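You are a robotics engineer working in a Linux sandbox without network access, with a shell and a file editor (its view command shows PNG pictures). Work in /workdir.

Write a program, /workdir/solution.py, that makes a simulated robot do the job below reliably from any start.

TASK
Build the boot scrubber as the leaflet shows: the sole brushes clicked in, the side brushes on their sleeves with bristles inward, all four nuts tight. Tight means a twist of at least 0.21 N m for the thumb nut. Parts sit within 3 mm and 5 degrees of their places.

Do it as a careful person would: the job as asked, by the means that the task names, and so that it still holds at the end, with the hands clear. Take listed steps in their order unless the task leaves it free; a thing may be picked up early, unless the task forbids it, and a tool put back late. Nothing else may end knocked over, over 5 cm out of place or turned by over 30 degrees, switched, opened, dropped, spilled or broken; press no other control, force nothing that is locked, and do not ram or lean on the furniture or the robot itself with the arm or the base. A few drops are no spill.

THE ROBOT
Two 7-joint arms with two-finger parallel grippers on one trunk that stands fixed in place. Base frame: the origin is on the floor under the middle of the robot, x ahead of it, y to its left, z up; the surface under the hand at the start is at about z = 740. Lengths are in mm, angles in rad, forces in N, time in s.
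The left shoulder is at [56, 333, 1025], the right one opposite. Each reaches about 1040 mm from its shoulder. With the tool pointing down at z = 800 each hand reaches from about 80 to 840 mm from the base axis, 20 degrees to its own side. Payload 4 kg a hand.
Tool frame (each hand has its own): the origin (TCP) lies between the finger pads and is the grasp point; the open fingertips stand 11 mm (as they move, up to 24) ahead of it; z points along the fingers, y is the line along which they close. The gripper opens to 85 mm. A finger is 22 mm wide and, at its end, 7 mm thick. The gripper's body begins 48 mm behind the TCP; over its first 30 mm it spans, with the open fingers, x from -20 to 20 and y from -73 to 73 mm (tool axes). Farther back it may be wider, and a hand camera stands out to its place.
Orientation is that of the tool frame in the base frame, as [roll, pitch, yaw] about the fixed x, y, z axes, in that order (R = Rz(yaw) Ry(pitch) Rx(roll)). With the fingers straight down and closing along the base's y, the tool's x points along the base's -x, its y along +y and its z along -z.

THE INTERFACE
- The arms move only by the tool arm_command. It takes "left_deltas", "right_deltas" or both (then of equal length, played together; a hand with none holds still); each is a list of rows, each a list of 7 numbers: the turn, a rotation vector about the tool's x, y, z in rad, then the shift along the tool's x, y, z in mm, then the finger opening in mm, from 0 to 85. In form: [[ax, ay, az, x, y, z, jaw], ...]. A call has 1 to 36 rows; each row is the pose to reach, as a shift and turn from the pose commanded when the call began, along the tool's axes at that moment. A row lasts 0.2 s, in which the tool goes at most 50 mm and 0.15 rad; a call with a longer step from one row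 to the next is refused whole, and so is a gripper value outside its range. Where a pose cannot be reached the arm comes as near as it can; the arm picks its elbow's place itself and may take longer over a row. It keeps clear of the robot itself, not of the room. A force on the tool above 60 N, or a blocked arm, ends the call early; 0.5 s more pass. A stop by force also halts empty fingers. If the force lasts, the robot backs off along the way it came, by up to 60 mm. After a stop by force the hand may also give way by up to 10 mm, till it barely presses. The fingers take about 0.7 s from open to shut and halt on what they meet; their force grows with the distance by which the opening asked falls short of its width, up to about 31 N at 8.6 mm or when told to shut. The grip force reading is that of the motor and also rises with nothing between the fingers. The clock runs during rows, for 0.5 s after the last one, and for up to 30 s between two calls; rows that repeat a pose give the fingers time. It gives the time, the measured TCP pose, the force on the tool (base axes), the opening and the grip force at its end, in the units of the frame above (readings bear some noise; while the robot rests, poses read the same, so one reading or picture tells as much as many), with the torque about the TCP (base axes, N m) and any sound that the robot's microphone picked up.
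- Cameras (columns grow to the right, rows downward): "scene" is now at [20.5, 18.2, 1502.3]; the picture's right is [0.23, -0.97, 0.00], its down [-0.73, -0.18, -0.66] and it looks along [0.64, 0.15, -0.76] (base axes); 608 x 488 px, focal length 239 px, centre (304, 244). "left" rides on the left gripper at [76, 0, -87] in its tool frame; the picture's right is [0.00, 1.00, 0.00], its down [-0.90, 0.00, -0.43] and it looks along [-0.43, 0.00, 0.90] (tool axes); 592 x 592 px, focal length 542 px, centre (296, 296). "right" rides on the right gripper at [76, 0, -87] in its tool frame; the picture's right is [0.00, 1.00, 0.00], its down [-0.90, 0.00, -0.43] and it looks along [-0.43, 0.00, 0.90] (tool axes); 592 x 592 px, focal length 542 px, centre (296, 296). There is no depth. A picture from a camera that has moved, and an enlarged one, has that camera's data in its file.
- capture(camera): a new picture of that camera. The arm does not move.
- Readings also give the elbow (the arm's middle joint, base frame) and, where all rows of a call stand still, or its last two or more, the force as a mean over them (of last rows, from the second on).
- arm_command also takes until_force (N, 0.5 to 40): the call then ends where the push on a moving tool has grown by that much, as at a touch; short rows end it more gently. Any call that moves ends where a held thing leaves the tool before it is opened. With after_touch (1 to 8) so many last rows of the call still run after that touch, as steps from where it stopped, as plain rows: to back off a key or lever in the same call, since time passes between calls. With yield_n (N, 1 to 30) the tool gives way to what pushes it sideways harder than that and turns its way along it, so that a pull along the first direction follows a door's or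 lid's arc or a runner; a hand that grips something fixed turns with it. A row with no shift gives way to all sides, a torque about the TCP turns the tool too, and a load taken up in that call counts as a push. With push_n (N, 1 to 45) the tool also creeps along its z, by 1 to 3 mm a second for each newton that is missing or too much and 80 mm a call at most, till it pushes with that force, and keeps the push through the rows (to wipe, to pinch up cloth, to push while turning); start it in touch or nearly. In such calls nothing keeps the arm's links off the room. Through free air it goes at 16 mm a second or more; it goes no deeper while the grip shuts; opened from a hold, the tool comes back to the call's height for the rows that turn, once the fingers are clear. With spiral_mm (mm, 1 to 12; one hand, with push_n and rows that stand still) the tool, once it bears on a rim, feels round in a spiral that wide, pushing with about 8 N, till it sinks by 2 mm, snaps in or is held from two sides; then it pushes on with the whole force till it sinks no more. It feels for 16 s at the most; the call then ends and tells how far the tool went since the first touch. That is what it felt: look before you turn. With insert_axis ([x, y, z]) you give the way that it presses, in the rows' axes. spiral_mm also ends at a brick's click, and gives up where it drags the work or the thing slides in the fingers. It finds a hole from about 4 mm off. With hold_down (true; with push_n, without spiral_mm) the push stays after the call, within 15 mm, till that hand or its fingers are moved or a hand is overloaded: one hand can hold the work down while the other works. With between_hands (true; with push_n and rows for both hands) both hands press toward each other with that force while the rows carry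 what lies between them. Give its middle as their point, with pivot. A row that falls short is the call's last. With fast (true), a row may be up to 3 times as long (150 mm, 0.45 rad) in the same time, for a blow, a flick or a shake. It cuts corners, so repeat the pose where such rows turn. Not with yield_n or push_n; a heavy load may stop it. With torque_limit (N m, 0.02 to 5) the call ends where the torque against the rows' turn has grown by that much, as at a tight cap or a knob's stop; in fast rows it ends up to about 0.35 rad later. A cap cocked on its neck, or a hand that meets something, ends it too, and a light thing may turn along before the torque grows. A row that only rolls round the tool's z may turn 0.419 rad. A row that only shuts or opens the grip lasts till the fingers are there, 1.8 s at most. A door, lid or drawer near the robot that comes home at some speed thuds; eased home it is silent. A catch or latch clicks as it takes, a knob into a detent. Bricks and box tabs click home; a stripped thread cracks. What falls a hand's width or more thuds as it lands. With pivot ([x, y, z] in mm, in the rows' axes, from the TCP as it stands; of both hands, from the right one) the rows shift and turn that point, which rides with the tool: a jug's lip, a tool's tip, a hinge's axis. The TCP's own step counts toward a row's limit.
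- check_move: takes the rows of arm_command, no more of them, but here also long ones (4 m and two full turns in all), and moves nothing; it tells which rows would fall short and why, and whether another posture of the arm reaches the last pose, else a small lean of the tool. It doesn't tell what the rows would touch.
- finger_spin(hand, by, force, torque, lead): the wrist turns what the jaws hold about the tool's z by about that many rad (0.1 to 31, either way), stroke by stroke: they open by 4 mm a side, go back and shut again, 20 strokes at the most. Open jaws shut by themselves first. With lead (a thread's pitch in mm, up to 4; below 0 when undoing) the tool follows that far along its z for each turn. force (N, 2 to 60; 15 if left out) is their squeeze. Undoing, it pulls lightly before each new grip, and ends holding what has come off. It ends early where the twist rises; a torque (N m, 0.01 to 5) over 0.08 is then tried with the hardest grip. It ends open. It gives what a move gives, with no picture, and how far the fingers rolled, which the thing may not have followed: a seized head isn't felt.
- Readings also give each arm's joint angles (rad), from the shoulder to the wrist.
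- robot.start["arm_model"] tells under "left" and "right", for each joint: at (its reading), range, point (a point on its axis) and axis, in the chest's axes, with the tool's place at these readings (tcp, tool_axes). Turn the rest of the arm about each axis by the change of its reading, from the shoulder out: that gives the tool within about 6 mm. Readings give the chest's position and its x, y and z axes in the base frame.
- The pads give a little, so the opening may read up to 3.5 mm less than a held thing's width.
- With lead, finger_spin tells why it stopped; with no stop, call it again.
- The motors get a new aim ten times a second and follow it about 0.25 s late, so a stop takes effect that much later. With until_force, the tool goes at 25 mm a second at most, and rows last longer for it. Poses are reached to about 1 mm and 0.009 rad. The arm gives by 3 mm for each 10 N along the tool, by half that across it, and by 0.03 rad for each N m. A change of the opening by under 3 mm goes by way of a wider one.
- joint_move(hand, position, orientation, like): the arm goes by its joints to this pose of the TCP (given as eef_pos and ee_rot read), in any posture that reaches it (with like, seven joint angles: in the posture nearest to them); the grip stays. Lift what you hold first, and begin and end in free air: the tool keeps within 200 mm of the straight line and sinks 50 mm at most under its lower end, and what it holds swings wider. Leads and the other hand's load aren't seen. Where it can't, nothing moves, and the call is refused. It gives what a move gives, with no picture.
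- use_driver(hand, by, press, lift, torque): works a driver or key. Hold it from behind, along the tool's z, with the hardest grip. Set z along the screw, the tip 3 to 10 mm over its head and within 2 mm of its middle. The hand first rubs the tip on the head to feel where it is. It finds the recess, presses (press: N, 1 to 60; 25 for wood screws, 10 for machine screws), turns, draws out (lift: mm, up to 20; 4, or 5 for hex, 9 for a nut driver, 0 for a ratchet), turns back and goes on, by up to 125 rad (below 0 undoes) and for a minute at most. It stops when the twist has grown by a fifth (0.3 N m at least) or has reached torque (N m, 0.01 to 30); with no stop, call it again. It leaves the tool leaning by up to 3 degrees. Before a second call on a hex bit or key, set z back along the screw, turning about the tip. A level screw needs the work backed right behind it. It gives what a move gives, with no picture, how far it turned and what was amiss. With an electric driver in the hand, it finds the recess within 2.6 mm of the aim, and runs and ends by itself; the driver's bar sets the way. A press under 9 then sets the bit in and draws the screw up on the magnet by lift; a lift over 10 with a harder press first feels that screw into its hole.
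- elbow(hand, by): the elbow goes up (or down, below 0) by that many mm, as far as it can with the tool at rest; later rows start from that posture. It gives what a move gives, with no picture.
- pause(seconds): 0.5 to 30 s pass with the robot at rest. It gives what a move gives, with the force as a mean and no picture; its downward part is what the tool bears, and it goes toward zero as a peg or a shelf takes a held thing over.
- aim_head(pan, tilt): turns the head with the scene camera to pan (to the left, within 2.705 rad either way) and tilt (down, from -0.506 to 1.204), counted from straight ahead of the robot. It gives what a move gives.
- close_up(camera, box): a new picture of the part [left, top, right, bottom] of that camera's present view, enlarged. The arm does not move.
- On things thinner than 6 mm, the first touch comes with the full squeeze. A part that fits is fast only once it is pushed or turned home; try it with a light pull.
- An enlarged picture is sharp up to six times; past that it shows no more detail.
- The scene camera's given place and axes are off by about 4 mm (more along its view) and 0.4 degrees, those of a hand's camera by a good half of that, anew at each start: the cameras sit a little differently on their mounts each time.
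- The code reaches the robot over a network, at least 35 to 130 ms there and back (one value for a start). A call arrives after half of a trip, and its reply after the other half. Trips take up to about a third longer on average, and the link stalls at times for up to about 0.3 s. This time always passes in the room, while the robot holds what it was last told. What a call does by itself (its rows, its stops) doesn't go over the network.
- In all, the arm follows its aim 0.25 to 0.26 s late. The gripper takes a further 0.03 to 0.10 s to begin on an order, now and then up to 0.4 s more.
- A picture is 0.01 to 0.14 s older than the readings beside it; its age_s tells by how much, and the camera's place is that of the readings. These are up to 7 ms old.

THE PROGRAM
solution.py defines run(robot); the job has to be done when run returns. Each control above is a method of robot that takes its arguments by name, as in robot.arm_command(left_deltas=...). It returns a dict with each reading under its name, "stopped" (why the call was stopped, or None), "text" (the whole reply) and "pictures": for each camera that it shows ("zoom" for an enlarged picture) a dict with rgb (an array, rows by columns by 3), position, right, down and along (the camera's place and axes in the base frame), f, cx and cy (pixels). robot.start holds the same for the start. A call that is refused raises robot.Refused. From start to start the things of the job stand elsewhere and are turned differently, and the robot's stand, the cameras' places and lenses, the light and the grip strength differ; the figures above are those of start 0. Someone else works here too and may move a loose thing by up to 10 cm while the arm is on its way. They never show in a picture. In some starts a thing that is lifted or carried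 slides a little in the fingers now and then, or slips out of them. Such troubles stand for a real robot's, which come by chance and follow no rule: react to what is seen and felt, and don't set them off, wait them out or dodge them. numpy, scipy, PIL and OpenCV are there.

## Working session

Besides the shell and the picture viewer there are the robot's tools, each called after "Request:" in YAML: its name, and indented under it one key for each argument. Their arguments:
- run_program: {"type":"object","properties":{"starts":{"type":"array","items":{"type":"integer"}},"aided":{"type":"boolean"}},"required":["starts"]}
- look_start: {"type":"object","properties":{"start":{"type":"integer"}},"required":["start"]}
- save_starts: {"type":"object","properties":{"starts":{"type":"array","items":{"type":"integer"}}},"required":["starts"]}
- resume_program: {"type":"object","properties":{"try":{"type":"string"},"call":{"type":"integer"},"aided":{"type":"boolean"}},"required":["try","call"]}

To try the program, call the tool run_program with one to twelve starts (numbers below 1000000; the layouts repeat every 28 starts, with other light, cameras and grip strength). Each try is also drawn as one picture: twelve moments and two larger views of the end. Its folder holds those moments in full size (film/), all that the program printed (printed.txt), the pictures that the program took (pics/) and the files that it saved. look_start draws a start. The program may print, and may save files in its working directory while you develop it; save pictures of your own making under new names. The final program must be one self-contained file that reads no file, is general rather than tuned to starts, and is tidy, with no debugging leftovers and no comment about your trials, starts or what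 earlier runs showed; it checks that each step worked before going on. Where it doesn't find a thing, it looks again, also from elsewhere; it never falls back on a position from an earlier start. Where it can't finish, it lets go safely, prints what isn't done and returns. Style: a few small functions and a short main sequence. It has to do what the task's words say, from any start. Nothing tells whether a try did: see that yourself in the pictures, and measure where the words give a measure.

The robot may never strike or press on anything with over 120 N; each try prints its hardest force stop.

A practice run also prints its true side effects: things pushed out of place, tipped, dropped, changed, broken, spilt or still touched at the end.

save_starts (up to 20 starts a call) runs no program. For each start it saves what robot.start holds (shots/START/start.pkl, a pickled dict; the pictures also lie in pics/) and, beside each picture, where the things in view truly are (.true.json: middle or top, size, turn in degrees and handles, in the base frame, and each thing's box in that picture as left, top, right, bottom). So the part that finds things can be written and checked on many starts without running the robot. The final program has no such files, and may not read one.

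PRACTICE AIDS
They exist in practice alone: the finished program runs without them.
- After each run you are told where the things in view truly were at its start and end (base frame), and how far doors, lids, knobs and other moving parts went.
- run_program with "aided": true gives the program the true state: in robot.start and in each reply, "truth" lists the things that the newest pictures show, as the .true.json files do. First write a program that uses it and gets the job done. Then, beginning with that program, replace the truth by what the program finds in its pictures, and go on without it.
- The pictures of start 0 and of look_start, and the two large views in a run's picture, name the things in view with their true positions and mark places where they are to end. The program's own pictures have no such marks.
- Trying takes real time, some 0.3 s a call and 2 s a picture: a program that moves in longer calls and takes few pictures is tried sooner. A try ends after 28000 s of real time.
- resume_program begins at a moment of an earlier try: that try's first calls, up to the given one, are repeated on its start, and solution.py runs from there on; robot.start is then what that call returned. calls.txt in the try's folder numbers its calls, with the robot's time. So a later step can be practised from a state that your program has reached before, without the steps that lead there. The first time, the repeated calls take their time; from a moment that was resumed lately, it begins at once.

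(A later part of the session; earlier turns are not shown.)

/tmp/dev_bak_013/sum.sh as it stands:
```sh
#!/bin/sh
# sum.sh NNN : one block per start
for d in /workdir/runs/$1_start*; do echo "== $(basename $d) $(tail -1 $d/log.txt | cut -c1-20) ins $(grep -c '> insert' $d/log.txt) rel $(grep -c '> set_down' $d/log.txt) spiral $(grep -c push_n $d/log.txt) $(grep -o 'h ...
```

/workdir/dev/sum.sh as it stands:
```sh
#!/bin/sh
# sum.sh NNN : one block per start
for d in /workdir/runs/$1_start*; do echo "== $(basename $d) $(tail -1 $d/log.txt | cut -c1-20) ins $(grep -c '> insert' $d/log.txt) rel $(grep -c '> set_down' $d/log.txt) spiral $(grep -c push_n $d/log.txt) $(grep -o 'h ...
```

Request:
run_program:
  starts: [4,18,26,3,7,10,15,21]
  aided: true

```text
start 4: the program ran to its end; ended at 6767 s after 2727 calls; force stops 0; side effects: sole brush on the floor; sole brush was dropped, not set down; sole brush was dropped, not set down; picture: runs/017_start4/film.png
truly, at the start (base frame, mm): scrubber plate middle [688.0, 15.0, 799.0], turned -116.0 degrees; side brush middle [562.0, -215.0, 762.0], turned -19.0 degrees; side brush middle [578.0, -434.0, 762.0], turned -165.0 degrees; spacer sleeve middle [619.0, 453.0, 765.0], turned 81.0 degrees; spacer sleeve middle [708.0, 265.0, 765.0], turned -127.0 degrees; spacer sleeve middle [753.0, 218.0, 765.0], turned 3.0 degrees; spacer sleeve middle [547.0, 459.0, 765.0], turned -68.0 degrees; sole brush middle [617.0, 233.0, 762.0], turned 174.0 degrees; sole brush middle [908.0, 209.0, 762.0], turned -171.0 degrees; sole brush middle [491.0, -19.0, 762.0], turned 101.0 degrees; thumb nut middle [868.0, -288.0, 748.0], turned -55.0 degrees; thumb nut middle [787.0, -262.0, 748.0], turned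 -13.0 degrees; thumb nut middle [753.0, -511.0, 748.0], turned -133.0 degrees; thumb nut middle [729.0, -371.0, 748.0], turned 67.0 degrees
truly, at the end (base frame, mm): scrubber plate middle [615.0, 66.0, 799.0], turned -118.0 degrees; side brush middle [563.0, -218.0, 762.0], turned -21.0 degrees; side brush middle [578.0, -434.0, 762.0], turned -165.0 degrees; spacer sleeve middle [596.0, 433.0, 750.0], turned -76.0 degrees; spacer sleeve middle [708.0, 265.0, 765.0], turned -127.0 degrees; spacer sleeve middle [753.0, 218.0, 765.0], turned 3.0 degrees; spacer sleeve middle [547.0, 459.0, 765.0], turned -68.0 degrees; sole brush middle [437.0, 902.0, 16.0], turned 59.0 degrees; sole brush middle [615.0, 66.0, 772.0], turned 62.0 degrees; sole brush middle [556.0, 96.0, 772.0], turned -117.0 degrees; thumb nut middle [868.0, -288.0, 748.0], turned -55.0 degrees; thumb nut middle [787.0, -262.0, 748.0], turned -13.0 degrees; thumb nut middle [753.0, -511.0, 748.0], turned -133.0 degrees; thumb nut middle [729.0, -371.0, 748.0], turned 67.0 degrees

start 18: the program ran to its end; ended at 1242 s after 777 calls; force stops 0; side effects: none; picture: runs/017_start18/film.png
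truly, at the start (base frame, mm): scrubber plate middle [548.0, -80.0, 799.0], turned -90.0 degrees; side brush middle [567.0, -324.0, 762.0], turned -37.0 degrees; side brush middle [499.0, -570.0, 762.0], turned -168.0 degrees; spacer sleeve middle [358.0, 78.0, 765.0], turned 101.0 degrees; spacer sleeve middle [392.0, 240.0, 765.0], turned -6.0 degrees; spacer sleeve middle [726.0, 297.0, 765.0], turned 61.0 degrees; spacer sleeve middle [508.0, 374.0, 750.0], turned -2.0 degrees; sole brush middle [613.0, 168.0, 762.0], turned 3.0 degrees; sole brush middle [393.0, -97.0, 762.0], turned 98.0 degrees; sole brush middle [834.0, 268.0, 762.0], turned -103.0 degrees; thumb nut middle [655.0, -442.0, 748.0], turned -22.0 degrees; thumb nut middle [741.0, -61.0, 748.0], turned -104.0 degrees; thumb nut middle [561.0, -461.0, 748.0], turned 135.0 degrees; thumb nut middle [724.0, -137.0, 748.0], turned 97.0 degrees
truly, at the end (base frame, mm): scrubber plate middle [548.0, -80.0, 799.0], turned -90.0 degrees; side brush middle [548.0, -157.0, 821.0], turned 0.0 degrees; side brush middle [548.0, -2.0, 821.0], turned 180.0 degrees; spacer sleeve middle [482.0, -172.0, 774.0], turned 72.0 degrees; spacer sleeve middle [482.0, 12.0, 774.0], turned -52.0 degrees; sole brush middle [482.0, -80.0, 772.0], turned -90.0 degrees; sole brush middle [548.0, -80.0, 772.0], turned 90.0 degrees; sole brush middle [614.0, -80.0, 772.0], turned 90.0 degrees; thumb nut middle [614.0, 12.0, 858.0], turned -5.0 degrees; thumb nut middle [482.0, 12.0, 858.0], turned -92.0 degrees; thumb nut middle [482.0, -172.0, 858.0], turned 166.0 degrees; thumb nut middle [614.0, -172.0, 858.0], turned 45.0 degrees; shoe nozzle middle [640.0, 925.0, 793.0], turned -90.0 degrees

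start 26: the program ran to its end; ended at 2137 s after 1244 calls; force stops 0; side effects: sole brush was dropped, not set down; sole brush was dropped, not set down; scrubber nut was dropped, not set down; side brush was dropped, not set down; picture: runs/017_start26/film.png
truly, at the start (base frame, mm): scrubber plate middle [707.0, -83.0, 799.0], turned -169.0 degrees; side brush middle [680.0, -276.0, 762.0], turned 0.0 degrees; side brush middle [536.0, -437.0, 762.0], turned 125.0 degrees; spacer sleeve middle [485.0, 22.0, 765.0], turned 21.0 degrees; spacer sleeve middle [611.0, 458.0, 765.0], turned -125.0 degrees; spacer sleeve middle [588.0, 277.0, 773.0], turned 122.0 degrees; spacer sleeve middle [481.0, 346.0, 750.0], turned -96.0 degrees; sole brush middle [551.0, 174.0, 762.0], turned -117.0 degrees; sole brush middle [509.0, -85.0, 762.0], turned 58.0 degrees; sole brush middle [679.0, 123.0, 762.0], turned 146.0 degrees; thumb nut middle [744.0, -411.0, 748.0], turned 161.0 degrees; thumb nut middle [855.0, -315.0, 748.0], turned -177.0 degrees; thumb nut middle [652.0, -397.0, 748.0], turned -2.0 degrees
truly, at the end (base frame, mm): scrubber plate middle [601.0, -119.0, 799.0], turned -170.0 degrees; side brush middle [678.0, -105.0, 821.0], turned 101.0 degrees; side brush middle [525.0, -133.0, 821.0], turned -79.0 degrees; spacer sleeve middle [499.0, -71.0, 774.0], turned -94.0 degrees; spacer sleeve middle [704.0, -167.0, 774.0], turned 141.0 degrees; spacer sleeve middle [523.0, -200.0, 774.0], turned 66.0 degrees; spacer sleeve middle [679.0, -38.0, 774.0], turned 98.0 degrees; sole brush middle [589.0, -55.0, 772.0], turned -169.0 degrees; sole brush middle [613.0, -184.0, 772.0], turned 10.0 degrees; sole brush middle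 [601.0, -119.0, 772.0], turned 10.0 degrees; thumb nut middle [499.0, -71.0, 858.0], turned -76.0 degrees; thumb nut middle [704.0, -168.0, 858.0], turned -160.0 degrees; thumb nut middle [680.0, -38.0, 858.0], turned 79.0 degrees; thumb nut middle [522.0, -201.0, 851.0], turned 128.0 degrees

start 3: the program ran to its end; ended at 1709 s after 1079 calls; force stops 0; side effects: side brush was dropped, not set down; scrubber nut was dropped, not set down; picture: runs/017_start3/film.png
truly, at the start (base frame, mm): scrubber plate middle [613.0, -58.0, 799.0], turned 107.0 degrees; side brush middle [444.0, -276.0, 762.0], turned 21.0 degrees; side brush middle [585.0, -467.0, 762.0], turned -45.0 degrees; spacer sleeve middle [410.0, 9.0, 765.0], turned 136.0 degrees; spacer sleeve middle [459.0, 388.0, 765.0], turned 39.0 degrees; spacer sleeve middle [729.0, 136.0, 765.0], turned -36.0 degrees; spacer sleeve middle [631.0, 120.0, 765.0], turned 118.0 degrees; sole brush middle [473.0, 168.0, 762.0], turned -157.0 degrees; sole brush middle [819.0, 196.0, 762.0], turned -96.0 degrees; sole brush middle [573.0, 207.0, 762.0], turned -96.0 degrees; thumb nut middle [653.0, -283.0, 748.0], turned -44.0 degrees; thumb nut middle [823.0, -368.0, 748.0], turned -168.0 degrees; thumb nut middle [626.0, -347.0, 748.0], turned 104.0 degrees; thumb nut middle [400.0, -414.0, 748.0], turned 9.0 degrees; leaflet middle [907.0, -109.0, 873.0], turned -93.0 degrees
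truly, at the end (base frame, mm): scrubber plate middle [613.0, -58.0, 799.0], turned 107.0 degrees; side brush middle [591.0, 16.0, 821.0], turned -163.0 degrees; side brush middle [637.0, -133.0, 821.0], turned 17.0 degrees; spacer sleeve middle [577.0, -166.0, 774.0], turned 152.0 degrees; spacer sleeve middle [650.0, 49.0, 774.0], turned -15.0 degrees; spacer sleeve middle [523.0, 10.0, 774.0], turned -29.0 degrees; sole brush middle [550.0, -77.0, 772.0], turned 107.0 degrees; sole brush middle [676.0, -39.0, 772.0], turned 107.0 degrees; sole brush middle [613.0, -58.0, 772.0], turned -73.0 degrees; thumb nut middle [577.0, -165.0, 858.0], turned -21.0 degrees; thumb nut middle [703.0, -127.0, 858.0], turned -55.0 degrees; thumb nut middle [649.0, 49.0, 858.0], turned 113.0 degrees; thumb nut middle [523.0, 10.0, 858.0], turned -22.0 degrees; shoe nozzle middle [640.0, 925.0, 793.0], turned -90.0 degrees

start 7: the program ran to its end; ended at 1530 s after 908 calls; force stops 0; side effects: scrubber nut was dropped, not set down; sole brush was dropped, not set down; sole brush was dropped, not set down; picture: runs/017_start7/film.png
truly, at the start (base frame, mm): scrubber plate middle [498.0, -30.0, 799.0], turned -90.0 degrees; side brush middle [406.0, -201.0, 762.0], turned 178.0 degrees; side brush middle [457.0, -305.0, 762.0], turned -168.0 degrees; spacer sleeve middle [576.0, 156.0, 765.0], turned -107.0 degrees; spacer sleeve middle [624.0, 223.0, 765.0], turned 121.0 degrees; spacer sleeve middle [320.0, 31.0, 765.0], turned 158.0 degrees; spacer sleeve middle [328.0, 314.0, 765.0], turned -48.0 degrees; sole brush middle [466.0, 507.0, 762.0], turned -72.0 degrees; sole brush middle [325.0, 165.0, 762.0], turned -87.0 degrees; sole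 brush middle [690.0, 344.0, 762.0], turned 71.0 degrees; thumb nut middle [708.0, -75.0, 748.0], turned -15.0 degrees; thumb nut middle [660.0, -251.0, 748.0], turned 139.0 degrees; thumb nut middle [595.0, -277.0, 748.0], turned 146.0 degrees; thumb nut middle [375.0, -414.0, 748.0], turned -64.0 degrees
truly, at the end (base frame, mm): scrubber plate middle [498.0, -30.0, 799.0], turned -90.0 degrees; side brush middle [499.0, -108.0, 821.0], turned 0.0 degrees; side brush middle [498.0, 48.0, 821.0], turned -180.0 degrees; spacer sleeve middle [433.0, -122.0, 774.0], turned -117.0 degrees; spacer sleeve middle [432.0, 61.0, 774.0], turned 165.0 degrees; sole brush middle [498.0, -30.0, 772.0], turned -89.0 degrees; sole brush middle [564.0, -30.0, 772.0], turned 90.0 degrees; sole brush middle [432.0, -30.0, 772.0], turned -90.0 degrees; thumb nut middle [564.0, 62.0, 858.0], turned 91.0 degrees; thumb nut middle [432.0, 62.0, 858.0], turned -79.0 degrees; thumb nut middle [432.0, -122.0, 858.0], turned 144.0 degrees; thumb nut middle [564.0, -122.0, 858.0], turned -50.0 degrees

start 10: the program ran to its end; ended at 4892 s after 1940 calls; force stops 0; side effects: none; picture: runs/017_start10/film.png
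truly, at the start (base frame, mm): scrubber plate middle [548.0, 70.0, 799.0], turned -90.0 degrees; side brush middle [559.0, -167.0, 762.0], turned 11.0 degrees; side brush middle [610.0, -416.0, 762.0], turned -68.0 degrees; spacer sleeve middle [427.0, 307.0, 765.0], turned 108.0 degrees; spacer sleeve middle [522.0, 325.0, 765.0], turned 142.0 degrees; spacer sleeve middle [696.0, 586.0, 765.0], turned 13.0 degrees; spacer sleeve middle [508.0, 226.0, 765.0], turned 79.0 degrees; sole brush middle [514.0, 569.0, 762.0], turned -6.0 degrees; sole brush middle [709.0, 295.0, 762.0], turned 53.0 degrees; sole brush middle [825.0, 387.0, 762.0], turned 116.0 degrees; thumb nut middle [757.0, -266.0, 748.0], turned -165.0 degrees; thumb nut middle [735.0, -146.0, 748.0], turned -156.0 degrees; thumb nut middle [467.0, -275.0, 748.0], turned -122.0 degrees; thumb nut middle [403.0, -378.0, 748.0], turned -10.0 degrees
truly, at the end (base frame, mm): scrubber plate middle [548.0, 70.0, 799.0], turned -90.0 degrees; side brush middle [559.0, -167.0, 762.0], turned 11.0 degrees; side brush middle [610.0, -416.0, 762.0], turned -68.0 degrees; spacer sleeve middle [427.0, 307.0, 765.0], turned 108.0 degrees; spacer sleeve middle [522.0, 325.0, 765.0], turned 142.0 degrees; spacer sleeve middle [696.0, 586.0, 765.0], turned 13.0 degrees; spacer sleeve middle [508.0, 226.0, 765.0], turned 79.0 degrees; sole brush middle [430.0, 75.0, 761.0], turned -90.0 degrees; sole brush middle [614.0, 70.0, 772.0], turned -90.0 degrees; sole brush middle [917.0, 427.0, 756.0], turned 115.0 degrees; thumb nut middle [757.0, -266.0, 748.0], turned -165.0 degrees; thumb nut middle [735.0, -146.0, 748.0], turned -156.0 degrees; thumb nut middle [467.0, -275.0, 748.0], turned -122.0 degrees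; thumb nut middle [403.0, -378.0, 748.0], turned -10.0 degrees

start 15: the program ran to its end; ended at 1377 s after 835 calls; force stops 0; side effects: sole brush was dropped, not set down; side brush was dropped, not set down; sole brush was dropped, not set down; scrubber nut was dropped, not set down; picture: runs/017_start15/film.png
truly, at the start (base frame, mm): scrubber plate middle [611.0, 36.0, 799.0], turned -91.0 degrees; side brush middle [534.0, -165.0, 762.0], turned 5.0 degrees; side brush middle [777.0, -395.0, 762.0], turned 104.0 degrees; spacer sleeve middle [465.0, 488.0, 765.0], turned -93.0 degrees; spacer sleeve middle [455.0, 312.0, 765.0], turned -26.0 degrees; spacer sleeve middle [522.0, 500.0, 765.0], turned -102.0 degrees; spacer sleeve middle [627.0, 505.0, 765.0], turned -95.0 degrees; sole brush middle [695.0, 211.0, 762.0], turned -164.0 degrees; sole brush middle [553.0, 245.0, 762.0], turned 73.0 degrees; sole brush middle [440.0, 150.0, 762.0], turned -83.0 degrees; thumb nut middle [821.0, -233.0, 748.0], turned -107.0 degrees; thumb nut middle [739.0, -130.0, 748.0], turned 7.0 degrees; thumb nut middle [554.0, -345.0, 748.0], turned 165.0 degrees; thumb nut middle [748.0, -251.0, 748.0], turned 8.0 degrees
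truly, at the end (base frame, mm): scrubber plate middle [611.0, 36.0, 799.0], turned -91.0 degrees; side brush middle [610.0, -43.0, 821.0], turned -1.0 degrees; side brush middle [612.0, 114.0, 821.0], turned 179.0 degrees; spacer sleeve middle [543.0, -54.0, 774.0], turned -168.0 degrees; spacer sleeve middle [546.0, 129.0, 774.0], turned -56.0 degrees; spacer sleeve middle [676.0, -56.0, 774.0], turned -94.0 degrees; sole brush middle [677.0, 35.0, 772.0], turned 90.0 degrees; sole brush middle [545.0, 37.0, 772.0], turned -91.0 degrees; sole brush middle [611.0, 36.0, 772.0], turned -91.0 degrees; thumb nut middle [678.0, 127.0, 858.0], turned -89.0 degrees; thumb nut middle [675.0, -57.0, 858.0], turned -68.0 degrees; thumb nut middle [544.0, -55.0, 858.0], turned -86.0 degrees; thumb nut middle [546.0, 129.0, 858.0], turned 48.0 degrees

start 21: the program ran to its end; ended at 2312 s after 1242 calls; force stops 1, the hardest at 60 N; side effects: scrubber nut was dropped, not set down; sole brush was dropped, not set down; sole brush was dropped, not set down; picture: runs/017_start21/film.png
truly, at the start (base frame, mm): scrubber plate middle [574.0, 6.0, 799.0], turned -92.0 degrees; side brush middle [361.0, -140.0, 762.0], turned 85.0 degrees; side brush middle [521.0, -359.0, 762.0], turned 12.0 degrees; spacer sleeve middle [444.0, 313.0, 765.0], turned 36.0 degrees; spacer sleeve middle [446.0, 477.0, 750.0], turned -1.0 degrees; spacer sleeve middle [496.0, 216.0, 765.0], turned 116.0 degrees; spacer sleeve middle [385.0, 471.0, 765.0], turned -145.0 degrees; sole brush middle [624.0, 245.0, 762.0], turned 45.0 degrees; sole brush middle [408.0, 159.0, 762.0], turned -96.0 degrees; sole brush middle [753.0, -37.0, 762.0], turned -81.0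 degrees; thumb nut middle [565.0, -163.0, 748.0], turned -176.0 degrees; thumb nut middle [505.0, -156.0, 748.0], turned -40.0 degrees; thumb nut middle [876.0, -252.0, 748.0], turned 158.0 degrees; thumb nut middle [695.0, -166.0, 748.0], turned -38.0 degrees
truly, at the end (base frame, mm): scrubber plate middle [584.0, 11.0, 799.0], turned -96.0 degrees; side brush middle [593.0, 89.0, 821.0], turned 174.0 degrees; side brush middle [575.0, -66.0, 821.0], turned -7.0 degrees; spacer sleeve middle [528.0, 110.0, 774.0], turned 2.0 degrees; spacer sleeve middle [508.0, -72.0, 774.0], turned -158.0 degrees; spacer sleeve middle [640.0, -87.0, 774.0], turned -158.0 degrees; sole brush middle [649.0, 4.0, 772.0], turned -96.0 degrees; sole brush middle [518.0, 19.0, 772.0], turned -96.0 degrees; sole brush middle [584.0, 11.0, 772.0], turned 83.0 degrees; thumb nut middle [639.0, -87.0, 858.0], turned -91.0 degrees; thumb nut middle [528.0, 110.0, 858.0], turned 45.0 degrees; thumb nut middle [508.0, -73.0, 858.0], turned 171.0 degrees; thumb nut middle [660.0, 96.0, 858.0], turned 158.0 degrees
```

```bash
cd /workdir && dev/sum.sh 017 | cut -c1-100
```

```text
== 017_start10  4891.8 cpu 1813.827 ins 3 rel 2 spiral 0  1 heard: snap 3 heard: thud 
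  185.6 DROPPED a sole brush at 1.0
  295.4 DROPPED a sole brush at 0.8
  560.3 a sole brush slipped from the fingers
 1106.8 the fingers missed a sole brush
 1216.2 a sole brush is not where it was
 1666.7 the fingers missed a sole brush
 2057.6 no hand can get at a sole brush
 2451.2 no hand can get at a sole brush
 2859.6 no hand can get at a sole brush
 3276.7 no hand can get at a sole brush
 3558.0 a sole brush is not where it was
 3856.5 no hand can get at a sole brush
 3982.6 a sole brush is not where it was
 4400.0 no hand can get at a sole brush
 4851.2 no hand can get at a sole brush
 4851.2 Not fitted: ['sole brush', 'sole brush', 'sleeve', 'sleeve', 'sleeve', 'sleeve', 'side brush
== 017_start15  1376.6 cpu 220.9409 ins 18 rel 6 spiral 0  3 heard: snap 5 heard: thud 
  182.5 DROPPED a sole brush at 0.0
  286.3 DROPPED a sole brush at 1.0
  619.3 DROPPED a sleeve at 0.8
  864.9 DROPPED a side brush at 0.6
 1036.8 the plate is not where it was
 1105.5 DROPPED a nut at 0.5
 1367.8 The boot scrubber is built.
== 017_start18  1242.2 cpu 170.5069 ins 16 rel 4 spiral 1  3 heard: snap 4 heard: thud 
  180.3 DROPPED a sole brush at 0.0
  344.2 DROPPED a sole brush at 0.9
  414.5 a sole brush slipped from the fingers
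  672.7 DROPPED a sleeve at 0.0
  822.5 a side brush slipped from the fingers
  911.4 a side brush is not where it was
 1044.9 a nut slipped from the fingers
 1233.4 The boot scrubber is built.
== 017_start21  2311.7 cpu 721.8147 ins 17 rel 14 spiral 1  3 heard: snap 2 heard: thud 
  223.6 DROPPED a sole brush at 0.0
  306.1 DROPPED a sole brush at 0.0
  426.9 a sole brush slipped from the fingers
  485.9 a sole brush slipped from the fingers
  539.0 the left arm did not arrive: stopped in row 4 (left hand): the force on the tool passed its 
  754.7 the fingers met something on their way to a sole brush
  883.8 the fingers missed a sole brush
 1124.2 DROPPED a sleeve at 0.9
 1530.2 DROPPED a side brush at 1.0
 1842.0 the plate is not where it was
 1910.8 DROPPED a nut at 0.0
 2228.9 a nut slipped from the fingers
 2302.3 The boot scrubber is built.
== 017_start26  2137.5 cpu 352.3511 ins 17 rel 13 spiral 0  3 heard: snap 8 heard: thud 
  170.2 DROPPED a sole brush at 0.0
  558.5 the fingers missed a frame
  746.1 a sole brush slipped from the fingers
  820.0 DROPPED a sole brush at 0.0
  961.6 a sole brush slipped from the fingers
 1148.8 DROPPED a sleeve at 0.7
 1382.1 a sleeve slipped from the fingers
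 1608.1 a sleeve slipped from the fingers
 1717.0 DROPPED a side brush at 0.0
 1822.2 DROPPED a nut at 0.0
 1914.8 a nut slipped from the fingers
 2128.9 The boot scrubber is built.
== 017_start3  1709.2 cpu 191.0276 ins 20 rel 13 spiral 0  3 heard: snap 4 heard: thud 
  358.4 DROPPED a sleeve at 0.0
  662.5 DROPPED a side brush at 0.0
  837.9 DROPPED a nut at 0.0
 1036.3 the fingers missed a nut
 1141.5 a nut found nothing to rest on
 1240.4 a nut found nothing to rest on
 1341.3 a nut found nothing to rest on
 1447.1 a nut found nothing to rest on
 1540.8 a nut slipped from the fingers
 1697.6 The boot scrubber is built.
== 017_start4  6767.0 cpu 2549.207 ins 3 rel 6 spiral 0  2 heard: snap 4 heard: thud 
  297.2 DROPPED a sole brush at 1.0
 1495.0 a sole brush is not where it was
 1641.5 a sole brush slipped from the fingers
 2036.9 DROPPED a sole brush at 0.0
 2550.8 no sole brush is to be found
 2721.9 a sole brush is not where it was
 3276.3 no sole brush is to be found
 3872.4 no sole brush is to be found
 4460.8 the fingers met something on their way to a sole brush
 4665.9 the fingers met something on their way to a sole brush
 4817.4 a sole brush is not where it was
 4979.7 the fingers missed a sole brush
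 5198.4 the fingers missed a sole brush
 5401.7 the fingers met something on their way to a sole brush
 5603.9 a sole brush is not where it was
 5811.5 the fingers met something on their way to a sole brush
 6012.4 a sole brush is not where it was
 6567.8 no sole brush is to be found
 6712.9 a sole brush is not where it was
 6741.4 Not fitted: ['sole brush', 'sleeve', 'sleeve', 'sleeve', 'sleeve', 'side brush', 'side brush
== 017_start7  1529.6 cpu 256.2100 ins 15 rel 5 spiral 0  3 heard: snap 3 heard: thud 
  169.0 DROPPED a sole brush at 1.0
  327.1 DROPPED a sole brush at 1.0
  470.4 a sole brush slipped from the fingers
  843.5 DROPPED a sleeve at 0.0
 1101.0 a nut slipped from the fingers
 1196.8 the plate is not where it was
 1270.1 DROPPED a nut at 1.0
 1319.4 the fingers missed a nut
 1520.4 The boot scrubber is built.
```

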